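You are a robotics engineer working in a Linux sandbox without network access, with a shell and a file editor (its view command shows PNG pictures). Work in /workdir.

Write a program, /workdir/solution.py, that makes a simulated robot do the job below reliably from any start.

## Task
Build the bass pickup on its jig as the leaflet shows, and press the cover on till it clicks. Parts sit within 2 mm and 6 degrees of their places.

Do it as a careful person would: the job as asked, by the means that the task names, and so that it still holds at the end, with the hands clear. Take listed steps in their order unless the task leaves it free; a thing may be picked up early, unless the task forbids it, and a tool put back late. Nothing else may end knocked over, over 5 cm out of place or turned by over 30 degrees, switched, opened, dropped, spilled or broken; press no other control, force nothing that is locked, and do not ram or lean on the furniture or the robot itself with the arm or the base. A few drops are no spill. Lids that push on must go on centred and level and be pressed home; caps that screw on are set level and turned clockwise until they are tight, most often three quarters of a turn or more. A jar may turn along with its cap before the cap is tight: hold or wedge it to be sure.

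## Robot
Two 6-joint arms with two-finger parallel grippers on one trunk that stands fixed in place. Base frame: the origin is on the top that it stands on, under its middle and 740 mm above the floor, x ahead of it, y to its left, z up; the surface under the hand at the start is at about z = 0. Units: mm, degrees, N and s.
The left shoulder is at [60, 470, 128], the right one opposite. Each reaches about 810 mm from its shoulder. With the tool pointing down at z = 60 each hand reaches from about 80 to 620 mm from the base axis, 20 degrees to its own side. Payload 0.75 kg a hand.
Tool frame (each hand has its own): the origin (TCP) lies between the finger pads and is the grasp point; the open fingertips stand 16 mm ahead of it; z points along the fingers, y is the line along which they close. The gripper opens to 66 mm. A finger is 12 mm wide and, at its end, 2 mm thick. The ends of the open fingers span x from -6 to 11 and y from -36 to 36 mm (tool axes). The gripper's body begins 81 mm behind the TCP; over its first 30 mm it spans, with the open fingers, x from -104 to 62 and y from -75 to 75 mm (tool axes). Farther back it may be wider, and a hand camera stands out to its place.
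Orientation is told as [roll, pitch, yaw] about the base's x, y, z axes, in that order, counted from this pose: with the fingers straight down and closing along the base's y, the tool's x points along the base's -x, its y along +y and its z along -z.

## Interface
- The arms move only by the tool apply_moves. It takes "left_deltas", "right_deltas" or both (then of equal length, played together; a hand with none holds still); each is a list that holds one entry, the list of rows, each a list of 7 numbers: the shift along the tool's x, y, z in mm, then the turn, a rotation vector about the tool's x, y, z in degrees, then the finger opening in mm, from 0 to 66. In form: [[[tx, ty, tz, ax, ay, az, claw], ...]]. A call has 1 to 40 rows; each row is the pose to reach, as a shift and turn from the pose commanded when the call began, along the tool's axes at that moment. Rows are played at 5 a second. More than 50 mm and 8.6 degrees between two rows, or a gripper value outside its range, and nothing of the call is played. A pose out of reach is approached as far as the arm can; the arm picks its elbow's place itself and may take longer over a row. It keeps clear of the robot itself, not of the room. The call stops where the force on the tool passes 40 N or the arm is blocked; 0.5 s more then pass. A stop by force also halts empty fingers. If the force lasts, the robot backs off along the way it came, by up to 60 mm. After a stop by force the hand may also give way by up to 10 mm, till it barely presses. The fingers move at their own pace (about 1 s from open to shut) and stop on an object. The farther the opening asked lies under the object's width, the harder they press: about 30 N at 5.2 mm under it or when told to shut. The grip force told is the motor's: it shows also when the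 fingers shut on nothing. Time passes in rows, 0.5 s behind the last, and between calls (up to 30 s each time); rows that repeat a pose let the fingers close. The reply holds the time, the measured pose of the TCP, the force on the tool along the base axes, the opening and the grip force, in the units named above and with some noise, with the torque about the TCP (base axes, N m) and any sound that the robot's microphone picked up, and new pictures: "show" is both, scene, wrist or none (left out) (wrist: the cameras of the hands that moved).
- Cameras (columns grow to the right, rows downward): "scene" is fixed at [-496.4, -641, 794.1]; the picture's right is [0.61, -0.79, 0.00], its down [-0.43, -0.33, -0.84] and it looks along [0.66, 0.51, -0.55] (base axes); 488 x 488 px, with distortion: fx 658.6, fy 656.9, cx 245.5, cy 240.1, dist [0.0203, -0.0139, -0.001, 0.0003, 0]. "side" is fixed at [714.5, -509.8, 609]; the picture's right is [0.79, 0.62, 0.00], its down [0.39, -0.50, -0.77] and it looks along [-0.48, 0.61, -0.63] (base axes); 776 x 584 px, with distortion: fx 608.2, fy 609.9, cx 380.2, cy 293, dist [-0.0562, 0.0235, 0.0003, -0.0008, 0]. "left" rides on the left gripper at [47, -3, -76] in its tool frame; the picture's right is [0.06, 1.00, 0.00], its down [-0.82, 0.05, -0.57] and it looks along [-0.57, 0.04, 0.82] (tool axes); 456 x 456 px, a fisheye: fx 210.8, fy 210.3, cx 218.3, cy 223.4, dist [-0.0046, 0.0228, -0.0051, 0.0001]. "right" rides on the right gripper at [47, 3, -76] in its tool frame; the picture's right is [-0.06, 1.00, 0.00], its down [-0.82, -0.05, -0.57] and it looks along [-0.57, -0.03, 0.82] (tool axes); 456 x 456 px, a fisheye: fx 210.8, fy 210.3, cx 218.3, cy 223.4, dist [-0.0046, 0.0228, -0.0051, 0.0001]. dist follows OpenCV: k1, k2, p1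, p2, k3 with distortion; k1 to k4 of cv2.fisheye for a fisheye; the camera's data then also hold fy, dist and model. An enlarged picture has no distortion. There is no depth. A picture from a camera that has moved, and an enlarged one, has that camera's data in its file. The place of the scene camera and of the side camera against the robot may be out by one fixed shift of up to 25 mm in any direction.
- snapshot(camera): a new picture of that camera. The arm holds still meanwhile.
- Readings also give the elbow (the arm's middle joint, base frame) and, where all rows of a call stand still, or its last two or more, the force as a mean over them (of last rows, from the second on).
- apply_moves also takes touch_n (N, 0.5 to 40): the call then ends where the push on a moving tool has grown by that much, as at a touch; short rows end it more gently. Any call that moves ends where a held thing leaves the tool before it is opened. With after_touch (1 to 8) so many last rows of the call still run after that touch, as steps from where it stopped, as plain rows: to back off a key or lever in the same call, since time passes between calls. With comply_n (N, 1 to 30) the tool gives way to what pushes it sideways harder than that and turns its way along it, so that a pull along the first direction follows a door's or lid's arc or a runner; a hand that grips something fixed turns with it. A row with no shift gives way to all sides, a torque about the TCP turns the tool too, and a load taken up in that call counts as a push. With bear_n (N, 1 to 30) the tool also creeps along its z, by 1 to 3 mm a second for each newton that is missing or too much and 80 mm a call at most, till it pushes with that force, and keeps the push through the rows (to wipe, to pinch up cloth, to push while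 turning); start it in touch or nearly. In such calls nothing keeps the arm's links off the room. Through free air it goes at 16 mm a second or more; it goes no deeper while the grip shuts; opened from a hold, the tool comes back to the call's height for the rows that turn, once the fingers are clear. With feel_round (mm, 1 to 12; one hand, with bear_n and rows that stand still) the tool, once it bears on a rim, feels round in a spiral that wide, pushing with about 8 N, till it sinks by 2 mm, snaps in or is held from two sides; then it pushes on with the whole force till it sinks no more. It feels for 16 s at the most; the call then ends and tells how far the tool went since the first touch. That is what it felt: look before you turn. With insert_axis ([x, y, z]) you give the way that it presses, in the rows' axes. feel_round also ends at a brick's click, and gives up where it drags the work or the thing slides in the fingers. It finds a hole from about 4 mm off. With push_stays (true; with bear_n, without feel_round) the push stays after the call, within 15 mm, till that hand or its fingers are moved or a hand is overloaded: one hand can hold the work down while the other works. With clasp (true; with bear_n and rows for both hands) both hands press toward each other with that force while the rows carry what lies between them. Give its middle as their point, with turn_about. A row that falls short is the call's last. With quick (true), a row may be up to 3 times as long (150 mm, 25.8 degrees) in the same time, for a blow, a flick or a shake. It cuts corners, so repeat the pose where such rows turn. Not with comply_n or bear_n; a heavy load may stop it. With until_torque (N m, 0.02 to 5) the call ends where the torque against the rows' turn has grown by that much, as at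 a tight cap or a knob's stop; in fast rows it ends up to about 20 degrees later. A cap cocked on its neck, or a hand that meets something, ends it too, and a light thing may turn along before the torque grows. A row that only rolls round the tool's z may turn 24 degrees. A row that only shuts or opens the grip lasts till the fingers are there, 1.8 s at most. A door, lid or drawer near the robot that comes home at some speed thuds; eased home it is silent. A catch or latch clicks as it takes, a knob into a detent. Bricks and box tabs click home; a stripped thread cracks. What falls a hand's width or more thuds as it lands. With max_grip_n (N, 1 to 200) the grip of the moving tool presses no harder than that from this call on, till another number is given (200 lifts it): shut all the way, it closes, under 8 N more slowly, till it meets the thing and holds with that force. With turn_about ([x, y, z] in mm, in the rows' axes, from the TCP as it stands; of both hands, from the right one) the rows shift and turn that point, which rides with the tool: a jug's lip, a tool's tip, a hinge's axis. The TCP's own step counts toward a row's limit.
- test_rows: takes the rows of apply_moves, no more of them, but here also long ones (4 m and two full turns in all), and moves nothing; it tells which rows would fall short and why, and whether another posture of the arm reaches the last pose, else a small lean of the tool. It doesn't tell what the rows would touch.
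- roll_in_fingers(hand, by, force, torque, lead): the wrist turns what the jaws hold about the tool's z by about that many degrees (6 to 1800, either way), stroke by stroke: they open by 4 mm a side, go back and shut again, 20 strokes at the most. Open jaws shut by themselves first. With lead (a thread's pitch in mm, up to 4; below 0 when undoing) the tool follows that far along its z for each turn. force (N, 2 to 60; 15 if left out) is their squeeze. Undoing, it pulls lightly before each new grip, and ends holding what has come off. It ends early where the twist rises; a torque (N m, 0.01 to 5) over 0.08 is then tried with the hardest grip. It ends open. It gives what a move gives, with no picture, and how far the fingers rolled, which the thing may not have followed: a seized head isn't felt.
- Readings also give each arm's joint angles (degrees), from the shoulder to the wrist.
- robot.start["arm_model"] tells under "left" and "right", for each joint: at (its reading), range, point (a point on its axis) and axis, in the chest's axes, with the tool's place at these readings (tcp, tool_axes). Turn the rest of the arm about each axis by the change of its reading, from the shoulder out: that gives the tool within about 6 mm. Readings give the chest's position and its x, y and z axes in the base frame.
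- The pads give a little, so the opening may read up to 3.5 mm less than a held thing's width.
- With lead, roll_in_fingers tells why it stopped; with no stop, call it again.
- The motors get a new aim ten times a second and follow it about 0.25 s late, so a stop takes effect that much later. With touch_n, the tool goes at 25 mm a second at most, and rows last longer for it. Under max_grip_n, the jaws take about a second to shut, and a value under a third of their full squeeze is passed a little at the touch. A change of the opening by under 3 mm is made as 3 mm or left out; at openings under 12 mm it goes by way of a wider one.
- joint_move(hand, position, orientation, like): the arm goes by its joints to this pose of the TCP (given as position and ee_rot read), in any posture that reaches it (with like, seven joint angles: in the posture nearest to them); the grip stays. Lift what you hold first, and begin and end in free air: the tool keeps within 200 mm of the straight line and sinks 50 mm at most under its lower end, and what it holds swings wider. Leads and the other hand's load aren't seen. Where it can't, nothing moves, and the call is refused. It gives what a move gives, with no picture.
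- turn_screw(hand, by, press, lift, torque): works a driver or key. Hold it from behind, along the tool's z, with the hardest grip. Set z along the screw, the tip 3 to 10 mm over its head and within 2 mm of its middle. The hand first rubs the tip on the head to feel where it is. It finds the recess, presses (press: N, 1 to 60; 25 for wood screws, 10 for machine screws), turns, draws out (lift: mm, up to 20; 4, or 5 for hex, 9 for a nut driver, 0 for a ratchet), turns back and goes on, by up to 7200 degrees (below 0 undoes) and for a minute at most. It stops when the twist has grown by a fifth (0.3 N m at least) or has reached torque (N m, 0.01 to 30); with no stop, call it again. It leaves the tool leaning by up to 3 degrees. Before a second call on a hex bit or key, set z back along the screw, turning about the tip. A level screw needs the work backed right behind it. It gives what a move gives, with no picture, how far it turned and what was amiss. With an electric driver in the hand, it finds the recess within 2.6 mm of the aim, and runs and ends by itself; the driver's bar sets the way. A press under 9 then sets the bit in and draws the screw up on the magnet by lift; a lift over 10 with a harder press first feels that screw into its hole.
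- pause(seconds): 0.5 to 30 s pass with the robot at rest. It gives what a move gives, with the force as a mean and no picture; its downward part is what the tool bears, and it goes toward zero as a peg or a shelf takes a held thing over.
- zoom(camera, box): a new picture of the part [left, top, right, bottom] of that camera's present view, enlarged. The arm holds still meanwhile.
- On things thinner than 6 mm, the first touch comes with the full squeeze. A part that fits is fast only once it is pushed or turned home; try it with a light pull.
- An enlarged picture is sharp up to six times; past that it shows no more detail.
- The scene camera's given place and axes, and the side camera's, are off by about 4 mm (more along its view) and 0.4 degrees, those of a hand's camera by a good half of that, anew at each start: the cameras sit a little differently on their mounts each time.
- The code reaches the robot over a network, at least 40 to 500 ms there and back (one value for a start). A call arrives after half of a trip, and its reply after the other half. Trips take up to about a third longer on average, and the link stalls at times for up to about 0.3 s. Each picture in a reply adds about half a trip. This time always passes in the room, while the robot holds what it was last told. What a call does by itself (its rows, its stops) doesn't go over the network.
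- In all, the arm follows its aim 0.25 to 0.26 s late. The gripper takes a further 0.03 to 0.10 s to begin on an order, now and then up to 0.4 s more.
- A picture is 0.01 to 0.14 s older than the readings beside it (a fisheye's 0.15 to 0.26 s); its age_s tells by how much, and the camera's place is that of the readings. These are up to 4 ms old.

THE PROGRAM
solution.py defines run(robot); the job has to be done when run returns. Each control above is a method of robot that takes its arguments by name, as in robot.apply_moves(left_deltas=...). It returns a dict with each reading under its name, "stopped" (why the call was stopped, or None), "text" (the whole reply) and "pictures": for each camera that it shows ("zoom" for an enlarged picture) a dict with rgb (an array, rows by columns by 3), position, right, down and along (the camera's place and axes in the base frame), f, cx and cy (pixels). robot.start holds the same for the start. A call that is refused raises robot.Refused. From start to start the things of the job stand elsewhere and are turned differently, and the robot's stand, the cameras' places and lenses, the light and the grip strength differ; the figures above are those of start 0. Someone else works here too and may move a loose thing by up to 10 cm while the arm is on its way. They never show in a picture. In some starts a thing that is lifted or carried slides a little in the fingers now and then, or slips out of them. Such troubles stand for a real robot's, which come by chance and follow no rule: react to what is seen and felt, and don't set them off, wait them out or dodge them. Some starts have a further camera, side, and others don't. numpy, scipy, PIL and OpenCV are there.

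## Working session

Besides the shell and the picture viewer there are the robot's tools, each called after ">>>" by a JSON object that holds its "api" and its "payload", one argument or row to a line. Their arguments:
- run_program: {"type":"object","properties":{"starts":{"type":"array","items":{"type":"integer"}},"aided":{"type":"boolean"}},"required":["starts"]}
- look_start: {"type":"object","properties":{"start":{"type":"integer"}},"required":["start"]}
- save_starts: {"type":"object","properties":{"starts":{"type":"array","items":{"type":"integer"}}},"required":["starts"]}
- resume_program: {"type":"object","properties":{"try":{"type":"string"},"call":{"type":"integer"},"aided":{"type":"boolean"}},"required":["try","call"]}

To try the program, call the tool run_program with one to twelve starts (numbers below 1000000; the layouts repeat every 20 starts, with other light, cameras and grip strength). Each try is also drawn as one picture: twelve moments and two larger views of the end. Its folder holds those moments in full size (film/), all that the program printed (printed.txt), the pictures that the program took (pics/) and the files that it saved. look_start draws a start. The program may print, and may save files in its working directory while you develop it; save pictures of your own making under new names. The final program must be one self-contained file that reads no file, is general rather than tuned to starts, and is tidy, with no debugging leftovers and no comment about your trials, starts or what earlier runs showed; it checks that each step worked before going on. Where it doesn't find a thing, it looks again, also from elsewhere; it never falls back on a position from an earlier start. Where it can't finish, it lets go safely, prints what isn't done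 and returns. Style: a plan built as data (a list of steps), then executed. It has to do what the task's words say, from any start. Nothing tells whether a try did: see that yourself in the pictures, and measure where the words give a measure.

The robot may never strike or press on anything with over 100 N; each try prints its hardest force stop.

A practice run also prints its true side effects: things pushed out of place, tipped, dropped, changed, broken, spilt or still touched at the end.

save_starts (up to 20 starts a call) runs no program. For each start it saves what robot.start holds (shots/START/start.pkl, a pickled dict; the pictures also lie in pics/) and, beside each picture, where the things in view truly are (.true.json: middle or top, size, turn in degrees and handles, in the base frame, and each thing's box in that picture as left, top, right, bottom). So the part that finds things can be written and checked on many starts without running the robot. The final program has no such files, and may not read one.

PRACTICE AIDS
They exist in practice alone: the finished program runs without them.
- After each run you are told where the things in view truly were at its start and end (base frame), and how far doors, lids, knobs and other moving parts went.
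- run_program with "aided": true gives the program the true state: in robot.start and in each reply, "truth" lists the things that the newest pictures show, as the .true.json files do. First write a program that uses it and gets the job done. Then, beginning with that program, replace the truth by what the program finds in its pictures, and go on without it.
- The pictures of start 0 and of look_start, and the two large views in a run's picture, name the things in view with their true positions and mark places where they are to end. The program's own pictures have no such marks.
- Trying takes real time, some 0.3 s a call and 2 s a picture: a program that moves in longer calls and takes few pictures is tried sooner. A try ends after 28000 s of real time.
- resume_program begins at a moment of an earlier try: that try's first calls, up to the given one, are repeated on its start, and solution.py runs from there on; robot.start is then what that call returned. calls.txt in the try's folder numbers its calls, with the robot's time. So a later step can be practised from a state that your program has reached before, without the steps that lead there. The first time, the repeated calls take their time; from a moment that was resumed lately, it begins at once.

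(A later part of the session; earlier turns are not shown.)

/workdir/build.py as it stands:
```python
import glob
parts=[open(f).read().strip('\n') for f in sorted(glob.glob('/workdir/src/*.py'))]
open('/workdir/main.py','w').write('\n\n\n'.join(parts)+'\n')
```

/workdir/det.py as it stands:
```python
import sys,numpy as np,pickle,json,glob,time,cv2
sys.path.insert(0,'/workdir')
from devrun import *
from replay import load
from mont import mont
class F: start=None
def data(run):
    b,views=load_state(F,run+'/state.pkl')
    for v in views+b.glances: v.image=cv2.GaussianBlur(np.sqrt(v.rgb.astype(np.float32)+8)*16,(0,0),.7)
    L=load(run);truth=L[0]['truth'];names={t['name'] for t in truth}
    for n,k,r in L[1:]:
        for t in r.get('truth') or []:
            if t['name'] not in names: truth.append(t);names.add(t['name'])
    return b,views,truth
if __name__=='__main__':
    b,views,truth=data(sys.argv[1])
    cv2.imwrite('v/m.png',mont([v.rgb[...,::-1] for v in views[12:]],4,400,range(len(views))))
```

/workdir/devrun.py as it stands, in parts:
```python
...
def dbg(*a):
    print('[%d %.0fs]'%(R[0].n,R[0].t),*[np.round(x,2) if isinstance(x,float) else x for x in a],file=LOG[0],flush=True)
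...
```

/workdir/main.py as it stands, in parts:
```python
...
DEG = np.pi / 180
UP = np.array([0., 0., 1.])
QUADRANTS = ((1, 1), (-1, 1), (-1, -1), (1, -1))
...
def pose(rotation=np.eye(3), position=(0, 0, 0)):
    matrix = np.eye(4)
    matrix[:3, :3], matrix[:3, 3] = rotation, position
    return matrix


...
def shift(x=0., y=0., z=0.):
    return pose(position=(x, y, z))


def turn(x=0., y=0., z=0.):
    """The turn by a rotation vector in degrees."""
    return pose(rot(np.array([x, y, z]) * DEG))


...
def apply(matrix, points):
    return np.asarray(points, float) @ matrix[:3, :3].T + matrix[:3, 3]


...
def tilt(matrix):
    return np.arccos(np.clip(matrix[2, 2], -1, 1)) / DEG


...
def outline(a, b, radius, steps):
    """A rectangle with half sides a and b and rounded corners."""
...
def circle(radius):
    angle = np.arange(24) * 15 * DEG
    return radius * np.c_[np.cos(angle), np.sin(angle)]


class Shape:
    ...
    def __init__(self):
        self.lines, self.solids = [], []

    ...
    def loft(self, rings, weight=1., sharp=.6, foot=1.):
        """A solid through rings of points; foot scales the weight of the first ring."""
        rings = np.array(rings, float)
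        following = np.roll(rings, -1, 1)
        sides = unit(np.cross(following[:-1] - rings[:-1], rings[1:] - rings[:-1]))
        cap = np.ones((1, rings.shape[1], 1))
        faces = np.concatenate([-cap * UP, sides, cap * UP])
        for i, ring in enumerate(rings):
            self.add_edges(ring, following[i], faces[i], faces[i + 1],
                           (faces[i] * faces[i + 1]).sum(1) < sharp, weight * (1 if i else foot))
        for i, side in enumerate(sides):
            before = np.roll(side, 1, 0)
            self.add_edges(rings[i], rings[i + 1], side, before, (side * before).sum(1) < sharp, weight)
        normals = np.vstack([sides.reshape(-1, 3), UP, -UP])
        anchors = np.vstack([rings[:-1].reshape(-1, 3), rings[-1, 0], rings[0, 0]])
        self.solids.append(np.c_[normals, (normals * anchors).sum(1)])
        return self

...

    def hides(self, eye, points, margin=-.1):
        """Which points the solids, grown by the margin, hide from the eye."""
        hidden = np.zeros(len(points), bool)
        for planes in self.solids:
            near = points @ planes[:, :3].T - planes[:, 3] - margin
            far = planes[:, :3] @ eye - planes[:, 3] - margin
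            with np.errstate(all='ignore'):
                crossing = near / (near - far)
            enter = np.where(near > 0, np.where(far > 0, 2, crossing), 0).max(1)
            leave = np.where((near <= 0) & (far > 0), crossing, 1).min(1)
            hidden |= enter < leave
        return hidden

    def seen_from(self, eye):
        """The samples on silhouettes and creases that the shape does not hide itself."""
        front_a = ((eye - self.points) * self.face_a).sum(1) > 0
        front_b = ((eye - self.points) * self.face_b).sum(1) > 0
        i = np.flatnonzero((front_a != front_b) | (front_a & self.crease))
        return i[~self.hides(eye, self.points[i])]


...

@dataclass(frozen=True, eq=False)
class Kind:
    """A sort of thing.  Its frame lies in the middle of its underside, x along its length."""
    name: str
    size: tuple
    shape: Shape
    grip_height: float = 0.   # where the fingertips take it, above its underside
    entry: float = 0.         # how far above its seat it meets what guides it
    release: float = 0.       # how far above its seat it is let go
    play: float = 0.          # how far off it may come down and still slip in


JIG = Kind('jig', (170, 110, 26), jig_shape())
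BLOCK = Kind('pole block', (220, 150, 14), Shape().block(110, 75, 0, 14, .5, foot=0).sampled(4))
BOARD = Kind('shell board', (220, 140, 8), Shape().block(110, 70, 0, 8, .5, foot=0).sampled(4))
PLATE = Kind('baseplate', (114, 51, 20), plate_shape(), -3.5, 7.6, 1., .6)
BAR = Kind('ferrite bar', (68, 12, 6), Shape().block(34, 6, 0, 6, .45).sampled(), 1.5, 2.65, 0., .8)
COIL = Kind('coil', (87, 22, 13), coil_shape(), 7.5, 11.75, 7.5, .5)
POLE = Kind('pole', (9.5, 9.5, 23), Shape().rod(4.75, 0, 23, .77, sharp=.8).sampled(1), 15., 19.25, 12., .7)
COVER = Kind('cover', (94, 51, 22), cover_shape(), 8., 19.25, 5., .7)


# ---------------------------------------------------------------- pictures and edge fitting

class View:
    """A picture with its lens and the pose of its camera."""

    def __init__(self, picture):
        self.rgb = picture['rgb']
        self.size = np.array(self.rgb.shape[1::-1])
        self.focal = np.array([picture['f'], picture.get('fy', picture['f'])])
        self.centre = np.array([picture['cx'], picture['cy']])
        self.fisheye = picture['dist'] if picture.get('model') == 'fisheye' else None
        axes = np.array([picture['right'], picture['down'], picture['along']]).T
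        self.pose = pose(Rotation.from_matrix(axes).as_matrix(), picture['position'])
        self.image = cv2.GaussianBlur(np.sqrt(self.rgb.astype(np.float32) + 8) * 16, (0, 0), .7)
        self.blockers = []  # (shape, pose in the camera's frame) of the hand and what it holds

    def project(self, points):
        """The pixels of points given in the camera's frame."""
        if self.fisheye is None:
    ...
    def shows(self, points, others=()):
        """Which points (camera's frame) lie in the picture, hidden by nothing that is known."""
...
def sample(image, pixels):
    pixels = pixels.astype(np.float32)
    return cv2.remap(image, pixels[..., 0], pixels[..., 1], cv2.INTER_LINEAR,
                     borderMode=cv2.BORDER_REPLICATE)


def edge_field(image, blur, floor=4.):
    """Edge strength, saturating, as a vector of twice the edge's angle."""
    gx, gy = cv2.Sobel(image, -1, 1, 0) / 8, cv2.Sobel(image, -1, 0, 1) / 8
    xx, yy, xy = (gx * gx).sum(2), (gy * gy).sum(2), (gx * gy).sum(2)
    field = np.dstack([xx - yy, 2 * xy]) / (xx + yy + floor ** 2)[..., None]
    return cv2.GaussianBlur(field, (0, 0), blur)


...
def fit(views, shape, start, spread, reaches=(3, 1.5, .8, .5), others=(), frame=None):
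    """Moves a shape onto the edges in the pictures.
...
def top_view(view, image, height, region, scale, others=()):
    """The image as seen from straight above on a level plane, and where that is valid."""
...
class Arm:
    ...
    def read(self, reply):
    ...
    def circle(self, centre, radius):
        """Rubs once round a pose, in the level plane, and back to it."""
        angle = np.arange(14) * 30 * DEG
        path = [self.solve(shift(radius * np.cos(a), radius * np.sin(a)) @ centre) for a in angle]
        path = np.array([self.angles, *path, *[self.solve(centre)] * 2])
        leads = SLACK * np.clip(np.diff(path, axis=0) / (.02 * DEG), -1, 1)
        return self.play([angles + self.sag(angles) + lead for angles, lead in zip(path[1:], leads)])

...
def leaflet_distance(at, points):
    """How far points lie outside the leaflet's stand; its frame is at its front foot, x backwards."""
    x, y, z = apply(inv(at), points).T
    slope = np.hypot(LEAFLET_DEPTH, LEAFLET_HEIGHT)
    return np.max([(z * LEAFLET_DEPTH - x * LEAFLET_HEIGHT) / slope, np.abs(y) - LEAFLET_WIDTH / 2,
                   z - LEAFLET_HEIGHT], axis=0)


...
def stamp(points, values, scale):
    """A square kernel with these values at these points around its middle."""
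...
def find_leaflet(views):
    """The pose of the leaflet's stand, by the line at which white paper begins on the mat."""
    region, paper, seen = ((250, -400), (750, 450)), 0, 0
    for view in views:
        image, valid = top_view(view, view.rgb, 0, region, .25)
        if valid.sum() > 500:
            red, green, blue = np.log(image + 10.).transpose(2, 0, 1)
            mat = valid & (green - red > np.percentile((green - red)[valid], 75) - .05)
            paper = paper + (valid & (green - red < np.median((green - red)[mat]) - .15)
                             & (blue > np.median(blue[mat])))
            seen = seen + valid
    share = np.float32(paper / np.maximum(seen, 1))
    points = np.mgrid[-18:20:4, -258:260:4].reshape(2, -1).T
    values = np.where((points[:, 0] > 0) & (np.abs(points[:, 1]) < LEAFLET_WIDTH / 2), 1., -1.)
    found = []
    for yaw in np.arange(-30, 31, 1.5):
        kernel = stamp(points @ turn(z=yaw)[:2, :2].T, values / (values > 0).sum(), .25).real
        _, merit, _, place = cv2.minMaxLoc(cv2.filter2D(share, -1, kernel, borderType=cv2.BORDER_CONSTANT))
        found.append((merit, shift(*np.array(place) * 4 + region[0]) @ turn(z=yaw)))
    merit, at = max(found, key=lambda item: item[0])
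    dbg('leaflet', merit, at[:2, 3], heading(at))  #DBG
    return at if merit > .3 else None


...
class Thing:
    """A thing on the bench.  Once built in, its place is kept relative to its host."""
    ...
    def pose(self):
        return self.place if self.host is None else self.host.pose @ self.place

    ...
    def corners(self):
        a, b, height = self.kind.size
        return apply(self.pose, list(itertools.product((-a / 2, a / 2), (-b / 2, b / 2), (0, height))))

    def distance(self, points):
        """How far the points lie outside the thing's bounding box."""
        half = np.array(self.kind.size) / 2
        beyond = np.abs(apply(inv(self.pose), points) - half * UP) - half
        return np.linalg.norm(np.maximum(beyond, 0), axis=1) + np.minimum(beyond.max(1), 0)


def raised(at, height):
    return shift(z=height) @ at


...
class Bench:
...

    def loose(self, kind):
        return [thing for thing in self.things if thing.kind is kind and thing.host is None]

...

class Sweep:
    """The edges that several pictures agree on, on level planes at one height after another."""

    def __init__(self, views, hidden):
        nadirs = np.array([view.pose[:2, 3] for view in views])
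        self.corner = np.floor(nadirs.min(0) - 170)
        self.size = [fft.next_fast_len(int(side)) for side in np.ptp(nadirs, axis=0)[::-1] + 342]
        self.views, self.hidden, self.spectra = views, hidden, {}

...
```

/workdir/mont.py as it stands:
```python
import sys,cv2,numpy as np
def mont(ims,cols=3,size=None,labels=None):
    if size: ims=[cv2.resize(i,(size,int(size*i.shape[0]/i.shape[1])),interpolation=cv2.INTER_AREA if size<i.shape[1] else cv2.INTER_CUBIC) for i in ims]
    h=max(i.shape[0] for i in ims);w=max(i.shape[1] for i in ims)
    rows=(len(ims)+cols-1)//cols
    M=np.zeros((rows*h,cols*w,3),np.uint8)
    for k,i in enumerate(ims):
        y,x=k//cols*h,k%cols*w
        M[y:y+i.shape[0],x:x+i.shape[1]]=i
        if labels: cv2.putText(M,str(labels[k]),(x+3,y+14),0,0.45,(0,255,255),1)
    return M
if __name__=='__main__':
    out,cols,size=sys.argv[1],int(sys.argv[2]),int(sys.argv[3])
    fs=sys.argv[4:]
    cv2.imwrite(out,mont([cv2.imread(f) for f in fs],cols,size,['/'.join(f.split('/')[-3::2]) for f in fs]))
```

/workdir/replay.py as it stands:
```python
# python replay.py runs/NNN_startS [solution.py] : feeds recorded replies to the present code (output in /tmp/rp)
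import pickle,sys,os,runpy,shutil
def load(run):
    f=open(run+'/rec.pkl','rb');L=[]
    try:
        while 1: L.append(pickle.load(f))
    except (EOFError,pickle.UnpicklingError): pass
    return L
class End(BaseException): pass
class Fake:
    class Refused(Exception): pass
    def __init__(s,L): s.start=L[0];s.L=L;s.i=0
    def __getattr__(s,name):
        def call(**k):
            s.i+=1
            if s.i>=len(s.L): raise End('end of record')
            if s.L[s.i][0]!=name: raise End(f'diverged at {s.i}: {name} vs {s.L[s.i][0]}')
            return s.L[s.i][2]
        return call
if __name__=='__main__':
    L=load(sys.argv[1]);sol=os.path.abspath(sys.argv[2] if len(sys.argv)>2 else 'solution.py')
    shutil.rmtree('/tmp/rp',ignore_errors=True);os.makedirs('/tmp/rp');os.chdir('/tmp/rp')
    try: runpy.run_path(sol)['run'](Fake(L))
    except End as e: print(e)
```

```bash
cd /workdir && python - <<'E'
def sub(f,a,b,n=1):
    s=open(f).read();assert a in s,(f,a);open(f,'w').write(s.replace(a,b,n))
f='src/b_shapes.py'
sub(f,"self.lines, self.solids = [], []","self.lines, self.solids, self.tops = [], [], []")
sub(f,"        self.solids.append(np.c_[normals, (normals * anchors).sum(1)])\n","        self.solids.append(np.c_[normals, (normals * anchors).sum(1)][np.abs(normals).sum(1) > .5])\n        self.tops.append(rings[-1])\n")
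sub(f,"    def hides(self","""    def distance(self, points):
        \"\"\"How far, at the least, the points lie outside the solids.\"\"\"
        return np.min([(points @ planes[:, :3].T - planes[:, 3]).max(1) for planes in self.solids], axis=0)

    def hides(self""")
f='src/f_bench.py'
s=open(f).read()
a=s.index("    def distance(self");b=s.index("def raised")
s=s[:a]+'''    def distance(self, points):
        """How far the points lie outside the thing."""
        local, half = apply(inv(self.pose), points), np.array(self.kind.size) / 2
        rough = (np.abs(local - half * UP) - half).max(1)
        return rough if rough.min() > 30 else self.kind.shape.distance(local)


'''+s[b:]
open(f,'w').write(s)
sub('src/b_shapes.py',"JIG = Kind('jig', (170, 110, 26)","JIG = Kind('jig', (170, 110, 34)")
f='src/h_survey.py'
s=open(f).read()
a=s.index("class Sweep")
s=s[:a]+'''@dataclass(frozen=True, eq=False)
class Lie:
    """One way in which a kind of thing may lie, and what it then looks like from above."""
    kind: Kind
    rest: np.ndarray   # its pose when it lies so at the origin
    step: int          # the steps, in degrees, in which it is looked for
    lifts: tuple       # how far over what lies under its middle its underside may be
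    spot: tuple        # a place on its top, and in its mirror images, that has this colour:
    tint: tuple        # the logarithms of red and of blue over green, and how far they may be off
    shade: tuple       # the least and the most green


def on_side(kind, **axis):
    return shift(z=kind.size[1] / 2) @ turn(**axis) @ shift(z=-kind.size[2] / 2)


FLAT, GREY, WOOD = np.eye(4), (0, 0, .17), (.22, -.28, .25)
LIES = (Lie(BLOCK, FLAT, 3, (0,), (80, 68, 14), WOOD, (30, 255)),
        Lie(BOARD, FLAT, 3, (0,), (80, 64, 8), WOOD, (30, 255)),
        Lie(PLATE, FLAT, 4, (0, 8), (26, 17, 2), (.15, -.65, .45), (50, 255)),
        Lie(COVER, FLAT, 4, (0, 8), (19, 0, 22), (.04, -.2, .2), (110, 255)),
        Lie(COIL, FLAT, 4, (-6, 0, 8), (19, 6, 13), GREY, (15, 170)),
        Lie(COIL, on_side(COIL, x=90), 4, (0,), (22, 1.5, 21), (.6, -.6, .45), (15, 255)),
        Lie(BAR, FLAT, 4, (0, 8), (22, 2, 6), GREY, (10, 150)),
        Lie(BAR, on_side(BAR, x=90), 4, (0,), (22, .5, 12), GREY, (10, 150)),
        Lie(POLE, FLAT, 180, (-8, 0), (1.3, 1.3, 23), GREY, (45, 255)),
        Lie(POLE, on_side(POLE, y=90), 10, (0,), (6, 1, 9.5), GREY, (45, 255)))


def looks_right(views, lie, at):
    """The share of the pictures in which a thing has its colour there, and its surroundings another."""
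    spots = np.array([(*np.multiply(signs, lie.spot[:2]), lie.spot[2]) for signs in QUADRANTS])
    extent = np.abs(Thing(lie.kind, lie.rest).corners()).max(0)
    around = np.c_[outline(*extent[:2] + 5, 5, 2), np.full(12, extent[2] / 2)]
    votes = []
    for view in views:
        shares = []
        for points in (spots, around):
            local = apply(inv(view.pose) @ at @ inv(lie.rest), points)
            local = local[view.shows(local)]
            if len(local):
                colours = sample(view.rgb, view.project(local)[None])[0]
                logs = np.log(colours + 10.)
                off = np.linalg.norm(logs[:, ::2] - logs[:, 1:2] - lie.tint[:2], axis=1)
                lit = (colours[:, 1] >= lie.shade[0]) & (colours[:, 1] <= lie.shade[1])
                shares.append(np.mean(lit & (off < lie.tint[2])))
        if len(shares) == 2:
            votes.append(shares[0] * np.clip(2 - 2.5 * shares[1], 0, 1))
    return np.mean(votes) if votes else 0.


class Sweep:
    """The edges that several pictures agree on, on level planes at one height after another."""

    def __init__(self, views):
        nadirs = np.array([view.pose[:2, 3] for view in views])
        self.corner = np.floor(nadirs.min(0) - 170)
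        self.size = [fft.next_fast_len(int(side)) for side in np.ptp(nadirs, axis=0)[::-1] + 342]
        self.views, self.spectra = views, {}

    def spectrum(self, height):
        if height not in self.spectra:
            total, count = np.zeros(self.size, np.complex64), np.zeros(self.size, np.float32)
            for view in self.views:
                column, row = (view.pose[:2, 3] - 170 - self.corner).astype(int)
                low = self.corner + (column, row)
                image, valid = top_view(view, view.image, height, (low, low + 340), 1)
                window = np.s_[row:row + 340, column:column + 340]
                total[window] += edge_field(image, .8).view(np.complex64)[..., 0] * valid
                count[window] += valid
            self.spectra[height] = fft.fft2(total / (count + .5))
        return self.spectra[height]

    def floor(self, things):
        """The height of what a thing would lie on, for each pixel."""
        heights = np.zeros(self.size, np.uint8)
        tops = [apply(thing.pose, top) for thing in things for top in thing.kind.shape.tops
                if np.ptp(top, axis=0).max() > 30 and tilt(thing.pose) < 4]
        for top in sorted(tops, key=lambda ring: ring[:, 2].mean()):
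            cv2.fillConvexPoly(heights, np.int32(np.round(top[:, :2] - self.corner)), round(top[:, 2].mean()))
        return heights

    def candidates(self, lie, things):
        """The poses in which a thing that lies so suits the edges best, with their merits."""
        shape = lie.kind.shape
        i = shape.seen_from(apply(inv(lie.rest), 1e4 * UP))
        points = apply(lie.rest, shape.points[i])
        run = shape.directions[i] @ lie.rest[:2, :3].T @ (1, 1j)
        usual = np.median(points[:, 2])
        weights = shape.weights[i] * (np.abs(points[:, 2] - usual) < 5) * (np.abs(run) > .5)
        floor, feet = self.floor(things), {}
        for height, lift in itertools.product(np.unique(floor).tolist(), lie.lifts):
            if height + lift >= 0:
                feet[height + lift] = feet.get(height + lift, False) | (floor == height)
        best, yaws, heights = np.zeros((3, *self.size), np.float32)
        for yaw in range(0, 180, lie.step):
            kernel = stamp(points[:, :2] @ turn(z=yaw)[:2, :2].T,
                           -run ** 2 * np.exp(2j * yaw * DEG) * weights / weights.sum(), 1)
            wanted, half = fft.fft2(kernel, self.size).conj(), len(kernel) // 2
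            for foot, allowed in feet.items():
                merit = fft.ifft2(self.spectrum(2 * round((foot + usual) / 2)) * wanted).real
                merit = np.roll(merit, (half, half), (0, 1))
                better = allowed & (merit > best)
                best[better], yaws[better], heights[better] = merit[better], yaw, foot
        peaks = np.argwhere((best >= cv2.dilate(best, np.ones((9, 9)))) & (best > .13))
        return [(best[peak], shift(*self.corner + peak[::-1], heights[peak]) @ turn(z=yaws[peak]) @ lie.rest)
                for peak in sorted(map(tuple, peaks), key=lambda peak: -best[peak])[:120]]


def in_the_clear(bench, thing):
    """Whether a thing could be there without lying inside the leaflet's stand or a known thing."""
    half = np.array(thing.kind.size) / 2
    core = apply(thing.pose, np.linspace(-1, 1, 9)[:, None] * half * np.where(half == half.max(), .85, 0) + half * UP)
    if bench.leaflet is not None and leaflet_distance(bench.leaflet, core).min() < 0:
        return False
    if thing.kind is POLE:
        return all(other.distance(core[4:]).min() > (4 if other.kind is POLE else 1.5) for other in bench.things)
    return all(other.distance(core).min() > 1.5 for other in bench.things)


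def recognise(bench, views, wanted):
    """Adds what the pictures show to the things on the bench, till it has so many of each kind."""
    sweeps = [Sweep(own) for own in ([view for view in views if view.arm == arm.hand] for arm in bench.arms) if own]
    for kind, count in wanted.items():
        if bench.count(kind) >= count:
            continue
        found = [(merit * looks_right(sweep.views, lie, at), sweep.views, lie, at)
                 for sweep in sweeps for lie in LIES if lie.kind is kind
                 for merit, at in sweep.candidates(lie, bench.things)]
        for score, own, lie, at in sorted(found, key=lambda item: -item[0]):
            thing = Thing(kind, at)
            if score > .12 and in_the_clear(bench, thing):
                dbg('found', kind.name, score, thing.middle, tilt(at), bench.count(kind) < count)  #DBG
                if bench.count(kind) < count:
                    if kind is not POLE:
                        lean = .1 if kind in (BLOCK, BOARD) else 3
                        thing.pose, _ = fit(own, kind.shape, at, (4, 4, lean, lean / 3, lean, 3), (4, 3, 2, 1.5),
                                            frame=at @ inv(lie.rest))
                    bench.things.append(thing)
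'''
open(f,'w').write(s)
sub('src/f_bench.py',"    def loose(self","    def count(self, kind):\n        return sum(thing.kind is kind for thing in self.things)\n\n    def loose(self")
E
python build.py
cat > det1.py <<'E'
from det import *
from main import *
NAMES={'brass baseplate':PLATE,'ferrite bar':BAR,'copper coil':COIL,'steel pole':POLE,'pickup cover':COVER,'pole block':BLOCK,'shell board':BOARD}
for run in sys.argv[1:]:
    b,views,truth=data(run);t0=time.time();log=[];M.dbg=lambda *a:log.append(a)
    recognise(b,views,{BLOCK:1,BOARD:1,PLATE:1,COVER:1,COIL:2,BAR:1,POLE:8})
    out='%s %.0fs\n'%(run,time.time()-t0)
    for name,k in NAMES.items():
        out+=' %s:'%k.name
        for a in [a for a in log if a[1]==k.name][:10 if k is POLE else 3]:
            d=min([(np.linalg.norm(a[3][:2]-t['centre'][:2]),t['tilt'],t['centre'][2]) for t in truth if t['name']==name],default=(99,0,0))
            ok=d[0]<14 and (d[1]>45)==(a[4]>45)
            out+=' %.2f'%a[2]+('' if a[5] else '-')+(('(dz%.0f)'%(a[3][2]-d[2]) if abs(a[3][2]-d[2])>2 else '')+('L' if a[4]>45 else '') if ok else 'X%s'%(a[3].round().astype(int) if a[5] else ''))
    print(out,flush=True)
E
(python det1.py runs/016_start{0,3,5,6} & python det1.py runs/016_start{8,9,12}; wait)
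```

```text
runs/016_start8 57s
 baseplate: 0.20 0.17-X 0.14-X ferrite bar: 0.50 0.33-X 0.31-X coil: 0.53 0.21(dz2) 0.19-X pole: 0.50 0.48 0.48 0.47 0.47 0.42 0.30L 0.28X[264 211  28] 0.27-X 0.27-X cover: 0.68 pole block: 0.67 0.31-X 0.21-X shell board: 0.56(dz-4) 0.32-X 0.29-X
runs/016_start0 60s
 baseplate: 0.21X[374 288  18] 0.19-X 0.18-X ferrite bar: 0.60 0.33-X 0.33-X coil: 0.53 0.49 0.38-X pole: 0.56 0.55 0.55 0.54 0.51 0.48 0.45 0.44 0.34-X 0.31-X cover: 0.62 0.15-X pole block: 0.70 0.35-X 0.25-X shell board: 0.63(dz-4) 0.41-X 0.36-X
runs/016_start9 55s
 baseplate: 0.40 0.18-X 0.14- ferrite bar: 0.52 0.30-X 0.27-X coil: 0.65 0.54 0.16-X pole: 0.52 0.52 0.52 0.50 0.46X[ 201 -184   26] 0.42 0.36 0.35 0.34-L 0.31-X cover: 0.48 0.13-X pole block: 0.66 0.36-X 0.16-X shell board: 0.50(dz-4) 0.29-X 0.25-X
runs/016_start3 52s
 baseplate: 0.18X[403 218  18] 0.18-X 0.16-X ferrite bar: 0.55 0.30-X 0.29-X coil: 0.43 0.31X[ 233 -236   20] 0.18-X pole: 0.46 0.45 0.43 0.42X[246 200  12] 0.42 0.39 0.39 0.32 0.30- 0.28-X cover: 0.55(dz3) 0.16-X 0.16-X pole block: 0.49 0.27-X 0.19-X shell board: 0.58(dz-4) 0.35-X 0.26-X
runs/016_start12 51s
 baseplate: 0.19X[414 171  17] 0.17-X 0.15-X ferrite bar: 0.64 0.34-X 0.30-X coil: 0.54 0.28 0.17-X pole: 0.53 0.50 0.47 0.45 0.43 0.43 0.43 0.41 0.32-X 0.31-X cover: 0.53 pole block: 0.64 0.28-X 0.23-X shell board: 0.63(dz-4) 0.38-X 0.34-X
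runs/016_start5 55s
 baseplate: 0.21 0.17-X 0.14-X ferrite bar: 0.56 0.29-X 0.27-X coil: 0.55L 0.55 0.20-X pole: 0.54 0.50 0.47 0.45 0.44 0.42 0.34L 0.33X[251 180  28] 0.28-X 0.27-X cover: 0.57 0.15-X 0.15-X pole block: 0.64 0.38-X 0.22-X shell board: 0.61(dz-4) 0.36-X 0.34-X
runs/016_start6 60s
 baseplate: 0.19X[261 221  25] 0.19- 0.14-X ferrite bar: 0.62 0.30-X 0.30-X coil: 0.58L 0.48 0.31-X pole: 0.52 0.51 0.50 0.44 0.43 0.33 0.32X[261 -19  20] 0.32 0.31-X 0.28-X cover: 0.68 pole block: 0.56 0.30-X 0.20-X shell board: 0.69(dz-4) 0.33-X 0.33-X
```

```bash
cd /workdir && python - <<'E'
def sub(f,a,b,n=1):
    s=open(f).read();assert a in s,(f,a);open(f,'w').write(s.replace(a,b,n))
f='src/h_survey.py'
sub(f,"(.15, -.65, .45)","(.17, -.75, .33)")
sub(f,"np.clip(2 - 2.5 * shares[1], 0, 1)","np.clip(1.5 - 3 * shares[1], 0, 1)")
sub(f,"            if height + lift >= 0:\n","            if lift >= 0 or height == BLOCK.size[2]:\n")
sub(f,"sweep.candidates(lie, bench.things)]","sweep.candidates(lie, supports)]")
sub(f,"        found = [(merit","        supports = [thing for thing in bench.things if thing.host or thing.kind in (JIG, BLOCK, BOARD)]\n        found = [(merit")
sub(f,"Lie(PLATE, FLAT, 4,","Lie(PLATE, FLAT, 3,")
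E
python build.py; (python det1.py runs/016_start{0,3,5,6} & python det1.py runs/016_start{8,9,12}; wait)
```

```text
runs/016_start8 50s
 baseplate: 0.38 ferrite bar: 0.50 0.25-X 0.24-X coil: 0.53 0.21(dz2) 0.16-X pole: 0.50 0.48 0.48 0.47 0.42 0.39 0.30L 0.27L 0.25-X 0.24-X cover: 0.47 pole block: 0.67 0.31-X 0.21-X shell board: 0.56(dz-4) 0.29-X 0.27-X
runs/016_start0 51s
 baseplate: 0.40 0.16- 0.12- ferrite bar: 0.60 0.33-X 0.33-X coil: 0.49 0.46 0.32-X pole: 0.56 0.55 0.55 0.54 0.49 0.48 0.45 0.44 0.28-X 0.22-X cover: 0.50 pole block: 0.70 0.35-X 0.24-X shell board: 0.63(dz-4) 0.38-X 0.30-X
runs/016_start9 52s
 baseplate: 0.43 0.14-X 0.13-X ferrite bar: 0.46 0.22-X 0.21-X coil: 0.65 0.39 0.16-X pole: 0.52 0.52 0.50 0.48 0.42 0.36 0.35 0.34L 0.26-X 0.25-X cover: 0.24 0.16-X 0.13-X pole block: 0.66 0.36-X 0.15-X shell board: 0.50(dz-4) 0.29-X 0.23-X
runs/016_start3 52s
 baseplate: 0.30 0.16-X 0.16- ferrite bar: 0.55 0.30-X 0.23-X coil: 0.35 0.31X[ 233 -236   20] 0.13-X pole: 0.45 0.43 0.39 0.38 0.36 0.34 0.32 0.30 0.28-X 0.26-X cover: 0.44(dz3) 0.14-X pole block: 0.49 0.24-X 0.19-X shell board: 0.49(dz-4) 0.32-X 0.23-X
runs/016_start12 51s
 baseplate: 0.33 ferrite bar: 0.64 0.26-X 0.19-X coil: 0.54 0.28 0.16-X pole: 0.53 0.50 0.47 0.45 0.43 0.43 0.37 0.36 0.31-X 0.28-X cover: 0.40 pole block: 0.64 0.25-X 0.23-X shell board: 0.56(dz-4) 0.35-X 0.31-X
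runs/016_start5 51s
 baseplate: 0.32 ferrite bar: 0.56 0.27-X 0.26-X coil: 0.55L 0.55 0.20-X pole: 0.54 0.50 0.47 0.45 0.42 0.37 0.34L 0.27X[318 -28  28] 0.27-X 0.24-X cover: 0.23 0.15-X 0.14-X pole block: 0.64 0.38-X 0.22-X shell board: 0.61(dz-4) 0.32-X 0.28-X
runs/016_start6 47s
 baseplate: 0.38 0.16-X 0.13-X ferrite bar: 0.62 0.30-X 0.30-X coil: 0.58L 0.48 0.31-X pole: 0.52 0.51 0.50 0.44 0.39 0.33 0.32 0.29X[335   2  28] 0.28-X 0.28-X cover: 0.36 pole block: 0.56 0.30-X 0.20-X shell board: 0.69(dz-4) 0.30-X 0.28-X
```

```bash
cd /workdir && python - <<'E'
f='src/h_survey.py'
s=open(f).read()
a=s.index("    votes = []");b=s.index("class Sweep")
s=s[:a]+'''    votes = []
    for view in views:
        placed = [apply(inv(view.pose) @ at @ inv(lie.rest), points) for points in (spots, around)]
        placed = [points[view.shows(points)] for points in placed]
        if min(map(len, placed)):
            inside, outside = (sample(view.rgb, view.project(points)[None])[0] for points in placed)
            logs = np.log(inside + 10.)
            tinted = np.linalg.norm(logs[:, ::2] - logs[:, 1:2] - lie.tint[:2], axis=1) < lie.tint[2]
            lit = (inside[:, 1] >= lie.shade[0]) & (inside[:, 1] <= lie.shade[1])
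            contrast = np.log(outside + 10.) - logs.mean(0)
            alike = (np.ptp(contrast, axis=1) < .13) & (np.abs(contrast[:, 1]) < .3)
            votes.append(np.mean(tinted & lit) * np.clip(1.4 - 3 * alike.mean(), 0, 1))
    return np.mean(votes) if votes else 0.


'''+s[b:]
s=s.replace("tilt(at), bench.count(kind) < count)  #DBG","tilt(at), bench.count(kind) < count, *[at] * hasattr(bench, 'test'))  #DBG")
open(f,'w').write(s)
s=open('det1.py').read()
s=s.replace("log=[];","log=[];b.test=1;crops=[];labs=[];")
s=s.replace("            out+=' %.2f'%a[2]","""            if not ok and k is POLE:
                v=min(views,key=lambda v:np.linalg.norm(v.pose[:2,3]-a[3][:2])+999*(not v.shows(apply(inv(v.pose),a[3][None]))[0]))
                im=top_view(v,v.rgb,a[3][2],(a[3][:2]-30,a[3][:2]+30),3)[0][:180,:180,::-1].copy()
                for p in apply(a[6],POLE.shape.points[::3]): cv2.circle(im,tuple(np.round((p[:2]-a[3][:2]+30)*3).astype(int)),0,(255,0,255))
                cv2.putText(im,'%s %.2f z%.0f %s'%(run[-2:],a[2],a[3][2],'L'*int(a[4]>45)),(2,12),0,.45,(0,255,255));cv2.imwrite('/tmp/fp_%s_%.3f.png'%(run[-2:],a[2]),im)
            out+=' %.2f'%a[2]""")
open('det1.py','w').write(s)
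E
rm -f /tmp/fp_*; python build.py; (python det1.py runs/016_start{0,3,5,6} & python det1.py runs/016_start{8,9,12}; wait); python mont.py v/m.png 8 0 /tmp/fp_*
```

```text
runs/016_start8 51s
 baseplate: 0.38 ferrite bar: 0.50 0.33-X 0.25-X coil: 0.53 0.21(dz2) 0.19-X pole: 0.50 0.48 0.48 0.47 0.47 0.42 0.24L 0.22X[162 213  13] 0.22-X 0.21-X cover: 0.60 pole block: 0.67 0.31-X 0.21-X shell board: 0.56(dz-4) 0.32-X 0.29-X
runs/016_start0 55s
 baseplate: 0.40 0.19- 0.16-X ferrite bar: 0.60 0.33-X 0.33-X coil: 0.53 0.49 0.32-X pole: 0.56 0.55 0.55 0.54 0.48 0.48 0.45 0.44 0.28-X 0.24-X cover: 0.66 pole block: 0.70 0.35-X 0.24-X shell board: 0.63(dz-4) 0.37-X 0.36-X
runs/016_start9 53s
 baseplate: 0.43 0.13-X 0.13-X ferrite bar: 0.52 0.20-X 0.16-X coil: 0.65 0.59 0.16-X pole: 0.53 0.53 0.52 0.52 0.50 0.50 0.46X[ 201 -184   26] 0.42 0.28-L 0.26-X cover: 0.48 0.16-X 0.13-X pole block: 0.66 0.36-X 0.16-X shell board: 0.50(dz-4) 0.29-X 0.25-X
runs/016_start3 56s
 baseplate: 0.30 0.17-X 0.16- ferrite bar: 0.55 0.30-X 0.20-X coil: 0.55 0.31X[ 233 -236   20] 0.26-X pole: 0.51 0.50 0.47 0.45 0.43 0.39 0.32 0.30 0.28-X 0.26-X cover: 0.59(dz3) 0.16-X 0.14-X pole block: 0.49 0.28-X 0.20-X shell board: 0.61(dz-4) 0.35-X 0.23-X
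runs/016_start12 53s
 baseplate: 0.33 ferrite bar: 0.64 0.25-X 0.23-X coil: 0.54 0.26 0.16-X pole: 0.53 0.50 0.48 0.48 0.47 0.45 0.43 0.43 0.31-X 0.28-X cover: 0.57 pole block: 0.64 0.29-X 0.23-X shell board: 0.60(dz-4) 0.38-X 0.29-X
runs/016_start5 56s
 baseplate: 0.32 ferrite bar: 0.56 0.27-X 0.26-X coil: 0.55L 0.55 0.19-X pole: 0.54 0.50 0.50 0.47 0.45 0.42 0.27X[318 -28  28] 0.27L 0.27-X 0.24-X cover: 0.64 0.15-X 0.14-X pole block: 0.64 0.38-X 0.22-X shell board: 0.61(dz-4) 0.31-X 0.31-X
runs/016_start6 51s
 baseplate: 0.38 0.15-X 0.15-X ferrite bar: 0.62 0.30-X 0.30-X coil: 0.58L 0.48 0.31-X pole: 0.51 0.51 0.50 0.47 0.44 0.43 0.33 0.29X[335   2  28] 0.28-X 0.28-X cover: 0.60 pole block: 0.56 0.30-X 0.20-X shell board: 0.69(dz-4) 0.32-X 0.29-X
```

View /workdir/v/m.png

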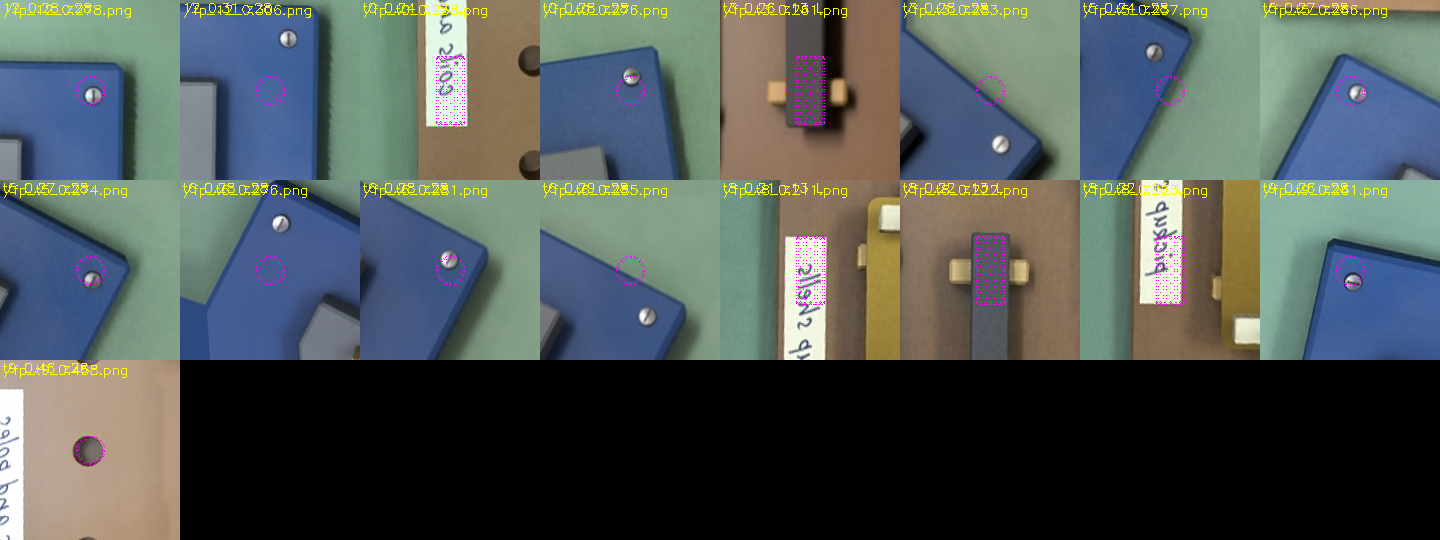

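```bash
cd /workdir && python - <<'E'
def sub(f,a,b,n=1):
    s=open(f).read();assert a in s,(f,a);open(f,'w').write(s.replace(a,b,n))
f='src/h_survey.py'
sub(f,"total / (count + .5)","total / np.maximum(count + .3, 2.3)")
sub(f,"        i = shape.seen_from(apply(inv(lie.rest), 1e4 * UP))\n","""        slants = (0, -65, -40, 40, 65) if lie.kind is POLE and tilt(lie.rest) > 45 else (0,)
        i = np.unique(np.hstack([shape.seen_from(apply(inv(lie.rest) @ turn(x=slant), 1e4 * UP)) for slant in slants]))
""")
sub(f,"other.distance(core[4:]).min()","other.distance(np.vstack([core[4:], core[4:] + 6 * UP])).min()")
sub(f,"return np.mean(votes) if votes else 0.","return np.sum(votes) / max(len(votes), 1.5)")
sub(f,"Lie(BLOCK, FLAT, 3,","Lie(BLOCK, FLAT, 4,");sub(f,"Lie(BOARD, FLAT, 3,","Lie(BOARD, FLAT, 4,")
E
rm -f /tmp/fp_*; python build.py; (python det1.py runs/016_start{0,3,5,6} & python det1.py runs/016_start{8,9,12}; wait); python -m cProfile -s cumtime det1.py runs/016_start0 | head -40 | cut -c1-140
```

```text
runs/016_start0 47s
 baseplate: 0.40 0.20- 0.17-X ferrite bar: 0.64 0.35-X 0.34-X coil: 0.56 0.53 0.33-X pole: 0.60 0.59 0.58 0.58 0.50 0.50 0.47 0.30 0.15-X 0.15-X cover: 0.70 pole block: 0.74 0.34-X 0.21-X shell board: 0.60(dz-4) 0.38-X 0.38-X
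runs/016_start8 49s
 baseplate: 0.40 ferrite bar: 0.55 0.35-X 0.27-X coil: 0.56 0.22(dz2) 0.12-X pole: 0.52 0.51 0.51 0.51 0.50 0.49L 0.41 0.22X[281 -65  21] 0.18-X 0.14-X cover: 0.63 pole block: 0.71 0.33-X 0.21-X shell board: 0.60(dz-4) 0.34-X 0.31-X
runs/016_start3 48s
 baseplate: 0.31 0.18-X 0.17- ferrite bar: 0.58 0.31-X 0.12-X coil: 0.59 0.34X[ 233 -236   20] 0.31-X pole: 0.54 0.54 0.50 0.45 0.45X[ 469 -122    5] 0.44X[ 467 -159    5] 0.44X[470 -99   5] 0.42 0.35- 0.33- cover: 0.55(dz3) 0.15-X 0.14-X pole block: 0.52 0.29-X 0.20-X shell board: 0.64(dz-4) 0.36-X 0.24-X
runs/016_start9 50s
 baseplate: 0.46 0.14-X 0.13-X ferrite bar: 0.57 0.17-X 0.14-X coil: 0.68 0.62 0.13-X pole: 0.57 0.56 0.54 0.54 0.53 0.53 0.53L 0.46 0.33-X 0.20-X cover: 0.46(dz-6) 0.14-X 0.13-X pole block: 0.70 0.37-X 0.15-X shell board: 0.53(dz-4) 0.31-X 0.26-X
runs/016_start5 43s
 baseplate: 0.33 ferrite bar: 0.59 0.27-X 0.20-X coil: 0.59L 0.58 0.21-X pole: 0.57 0.54 0.53 0.49 0.48 0.46L 0.45X[ 475 -129    5] 0.44X[474 -81   5] 0.41- 0.22- cover: 0.68 pole block: 0.68 0.43-X 0.23-X shell board: 0.55(dz-4) 0.33-X 0.32-X
runs/016_start12 42s
 baseplate: 0.35 ferrite bar: 0.67 0.26-X 0.24-X coil: 0.57 0.24 0.17-X pole: 0.54 0.52 0.51 0.50 0.50 0.49 0.46 0.46 0.25-X 0.25-X cover: 0.57 pole block: 0.68 0.30-X 0.24-X shell board: 0.63(dz-4) 0.41-X 0.31-X
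runs/016_start6 41s
 baseplate: 0.39 0.16-X 0.15-X ferrite bar: 0.65 0.32-X 0.31-X coil: 0.56L 0.49 0.33-X pole: 0.55 0.53 0.52 0.50L 0.50 0.48 0.46 0.41X[481 -68   5] 0.36- 0.22-X cover: 0.63 pole block: 0.60 0.31-X 0.21-X shell board: 0.72(dz-4) 0.33-X 0.31-X
runs/016_start0 47s
 baseplate: 0.40 0.20- 0.17-X ferrite bar: 0.64 0.35-X 0.34-X coil: 0.56 0.53 0.33-X pole: 0.60 0.59 0.58 0.58 0.50 0.50 0.47 0.30 0.15-X 0.
         11115261 function calls (11097668 primitive calls) in 48.178 seconds

   Ordered by: cumulative time

   ncalls  tottime  percall  cumtime  percall filename:lineno(function)
    518/1    0.006    0.000   48.182   48.182 {built-in method builtins.exec}
        1    0.008    0.008   48.182   48.182 det1.py:1(<module>)
        1    0.015    0.015   47.264   47.264 main.py:1156(recognise)
       20    6.232    0.312   32.207    1.610 main.py:1117(candidates)
     2041    0.741    0.000   14.283    0.007 main.py:1066(looks_right)
     5569    0.033    0.000   14.184    0.003 _backend.py:18(__ua_function__)
     5569    0.064    0.000   14.110    0.003 _basic_backend.py:52(_execute_nD)
     5569    0.059    0.000   14.034    0.003 basic.py:126(c2cn)
     5569   13.483    0.002   13.483    0.002 {built-in method scipy.fft._pocketfft.pypocketfft.c2c}
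     4733    0.009    0.000   12.071    0.003 _basic_backend.py:131(ifft2)
     4733    0.017    0.000   12.062    0.003 _basic_backend.py:120(ifftn)
    49946    0.816    0.000   12.011    0.000 main.py:290(shows)
     4733    0.339    0.000   10.015    0.002 main.py:1095(spectrum)
    50310    7.114    0.000    9.558    0.000 main.py:166(hides)
   818033    5.289    0.000    5.289    0.000 {method 'reduce' of 'numpy.ufunc' objects}
      578    0.843    0.001    5.000    0.009 main.py:422(top_view)
      576    0.481    0.001    4.506    0.008 main.py:327(edge_field)
     5313    0.012    0.000    3.538    0.001 {method 'sum' of 'numpy.ndarray' objects}
     5313    0.006    0.000    3.527    0.001 _methods.py:49(_sum)
      836    0.002    0.000    2.069    0.002 _basic_backend.py:126(fft2)
      836    0.003    0.000    2.067    0.002 _basic_backend.py:113(fftn)
       71    0.005    0.000    1.981    0.028 __init__.py:1(<module>)
    69352    1.887    0.000    1.887    0.000 main.py:281(project)
   150792    0.841    0.000    1.824    0.000 _linalg.py:557(inv)
    16898    0.030    0.000    1.319    0.000 main.py:321(sample)
     4857    1.198    0.000    1.277    0.000 numeric.py:1219(roll)
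    16898    1.236    0.000    1.236    0.000 {remap}
   305124    0.145    0.000    0.892    0.000 {method 'max' of 'numpy.ndarray' objects}
   302368    0.133    0.000    0.847    0.000 {method 'min' of 'numpy.ndarray' objects}
    632/1    0.003    0.000    0.774    0.774 <frozen importlib._bootstrap>:1349(_find_and_load)
    630/1    0.003    0.000    0.774    0.774 <frozen importlib._bootstrap>:1304(_find_and_load_unlocked)
    603/1    0.002    0.000    0.774    0.774 <frozen importlib._bootstrap>:911(_load_unlocked)
    493/1    0.001    0.000    0.774    0.774 <frozen importlib._bootstrap_external>:1017(exec_module)
```

```bash
cd /workdir && python - <<'E'
def sub(f,a,b,n=1):
    s=open(f).read();assert a in s,(f,a);open(f,'w').write(s.replace(a,b,n))
f='src/h_survey.py'
sub(f,"leaflet_distance(bench.leaflet, core).min() < 0","leaflet_distance(bench.leaflet, core.mean(0)[None])[0] < 8")
sub(f,"""        found = [(merit * looks_right(sweep.views, lie, at), sweep.views, lie, at)
                 for sweep in sweeps for lie in LIES if lie.kind is kind
                 for merit, at in sweep.candidates(lie, supports)]
""","""        found = []
        for sweep, lie in itertools.product(sweeps, [lie for lie in LIES if lie.kind is kind]):
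            clear = (item for item in sweep.candidates(lie, supports) if in_the_clear(bench, Thing(kind, item[1])))
            found += [(merit * looks_right(sweep.views, lie, at), sweep.views, lie, at)
                      for merit, at in itertools.islice(clear, 8 + 4 * count)]
""")
sub(f,"[:120]]","[:250]]")
E
rm -f /tmp/fp_*; python build.py; (python det1.py runs/016_start{3,5,6} & python det1.py runs/016_start{8,9}; wait)
cat > /tmp/d.py <<'E'
import sys;sys.path.insert(0,'/workdir')
from det import *
from main import *
b,views,truth=data('runs/016_start8');vs=[v for v in views if v.arm=='right']
S=Sweep(vs);lie=LIES[-1];c=np.array([227,-312,5.])
for i,(m,at) in enumerate(S.candidates(lie,[])):
    if np.linalg.norm(Thing(POLE,at).middle-c)<14: print(i,m,Thing(POLE,at).middle,[round(looks_right([v],lie,at)*1.5,2) for v in vs])
ims=[top_view(v,v.rgb,7,(c[:2]-30,c[:2]+30),3)[0][:180,:180,::-1] for v in vs if v.shows(apply(inv(v.pose),c[None]))[0]]
cv2.imwrite('v/m.png',mont(ims,8))
E
python /tmp/d.py
```

```text
runs/016_start8 42s
 baseplate: 0.40 ferrite bar: 0.55 0.35-X 0.24-X coil: 0.56 0.22(dz2) 0.12-X pole: 0.52 0.51 0.51 0.51 0.50 0.49L 0.41 0.22X[281 -65  21] 0.14-X 0.13-X cover: 0.63 pole block: 0.71 0.33-X 0.21-X shell board: 0.60(dz-4) 0.34-X 0.31-X
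runs/016_start3 44s
 baseplate: 0.31 0.18-X 0.17- ferrite bar: 0.58 0.12-X coil: 0.59 0.34X[ 233 -236   20] 0.31-X pole: 0.54 0.54 0.50 0.45 0.42 0.35 0.33 0.20 0.14-X 0.13-X cover: 0.55(dz3) 0.15-X 0.14-X pole block: 0.52 0.29-X 0.20-X shell board: 0.64(dz-4) 0.36-X 0.24-X
runs/016_start9 49s
 baseplate: 0.46 0.14-X 0.13-X ferrite bar: 0.57 0.17-X 0.14-X coil: 0.68 0.62 0.13-X pole: 0.57 0.56 0.54 0.54 0.53 0.53 0.53L 0.46 0.20-X 0.19-X cover: 0.46(dz-6) pole block: 0.70 0.37-X 0.14-X shell board: 0.53(dz-4) 0.31-X 0.26-X
runs/016_start5 48s
 baseplate: 0.33 ferrite bar: 0.59 coil: 0.59L 0.58 0.21-X pole: 0.57 0.54 0.53 0.49 0.48 0.46L 0.41 0.22 cover: 0.68 pole block: 0.68 0.43-X 0.23-X shell board: 0.55(dz-4) 0.33-X 0.32-X
runs/016_start6 33s
 baseplate: 0.39 0.16-X 0.15-X ferrite bar: 0.65 0.16-X 0.16-X coil: 0.56L 0.49 0.33-X pole: 0.55 0.53 0.52 0.50L 0.50 0.48 0.46 0.36 0.15-X 0.15-X cover: 0.63 pole block: 0.60 0.31-X 0.21-X shell board: 0.72(dz-4) 0.33-X 0.31-X
3 0.453305 [ 230.   -313.      4.75] [np.float64(0.0), np.float64(0.0), np.float64(0.0), np.float64(0.0), np.float64(0.0), np.float64(0.0), np.float64(0.0), np.float64(0.0), np.float64(0.0), np.float64(0.0), np.float64(0.0), np.float64(0.0)]
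```

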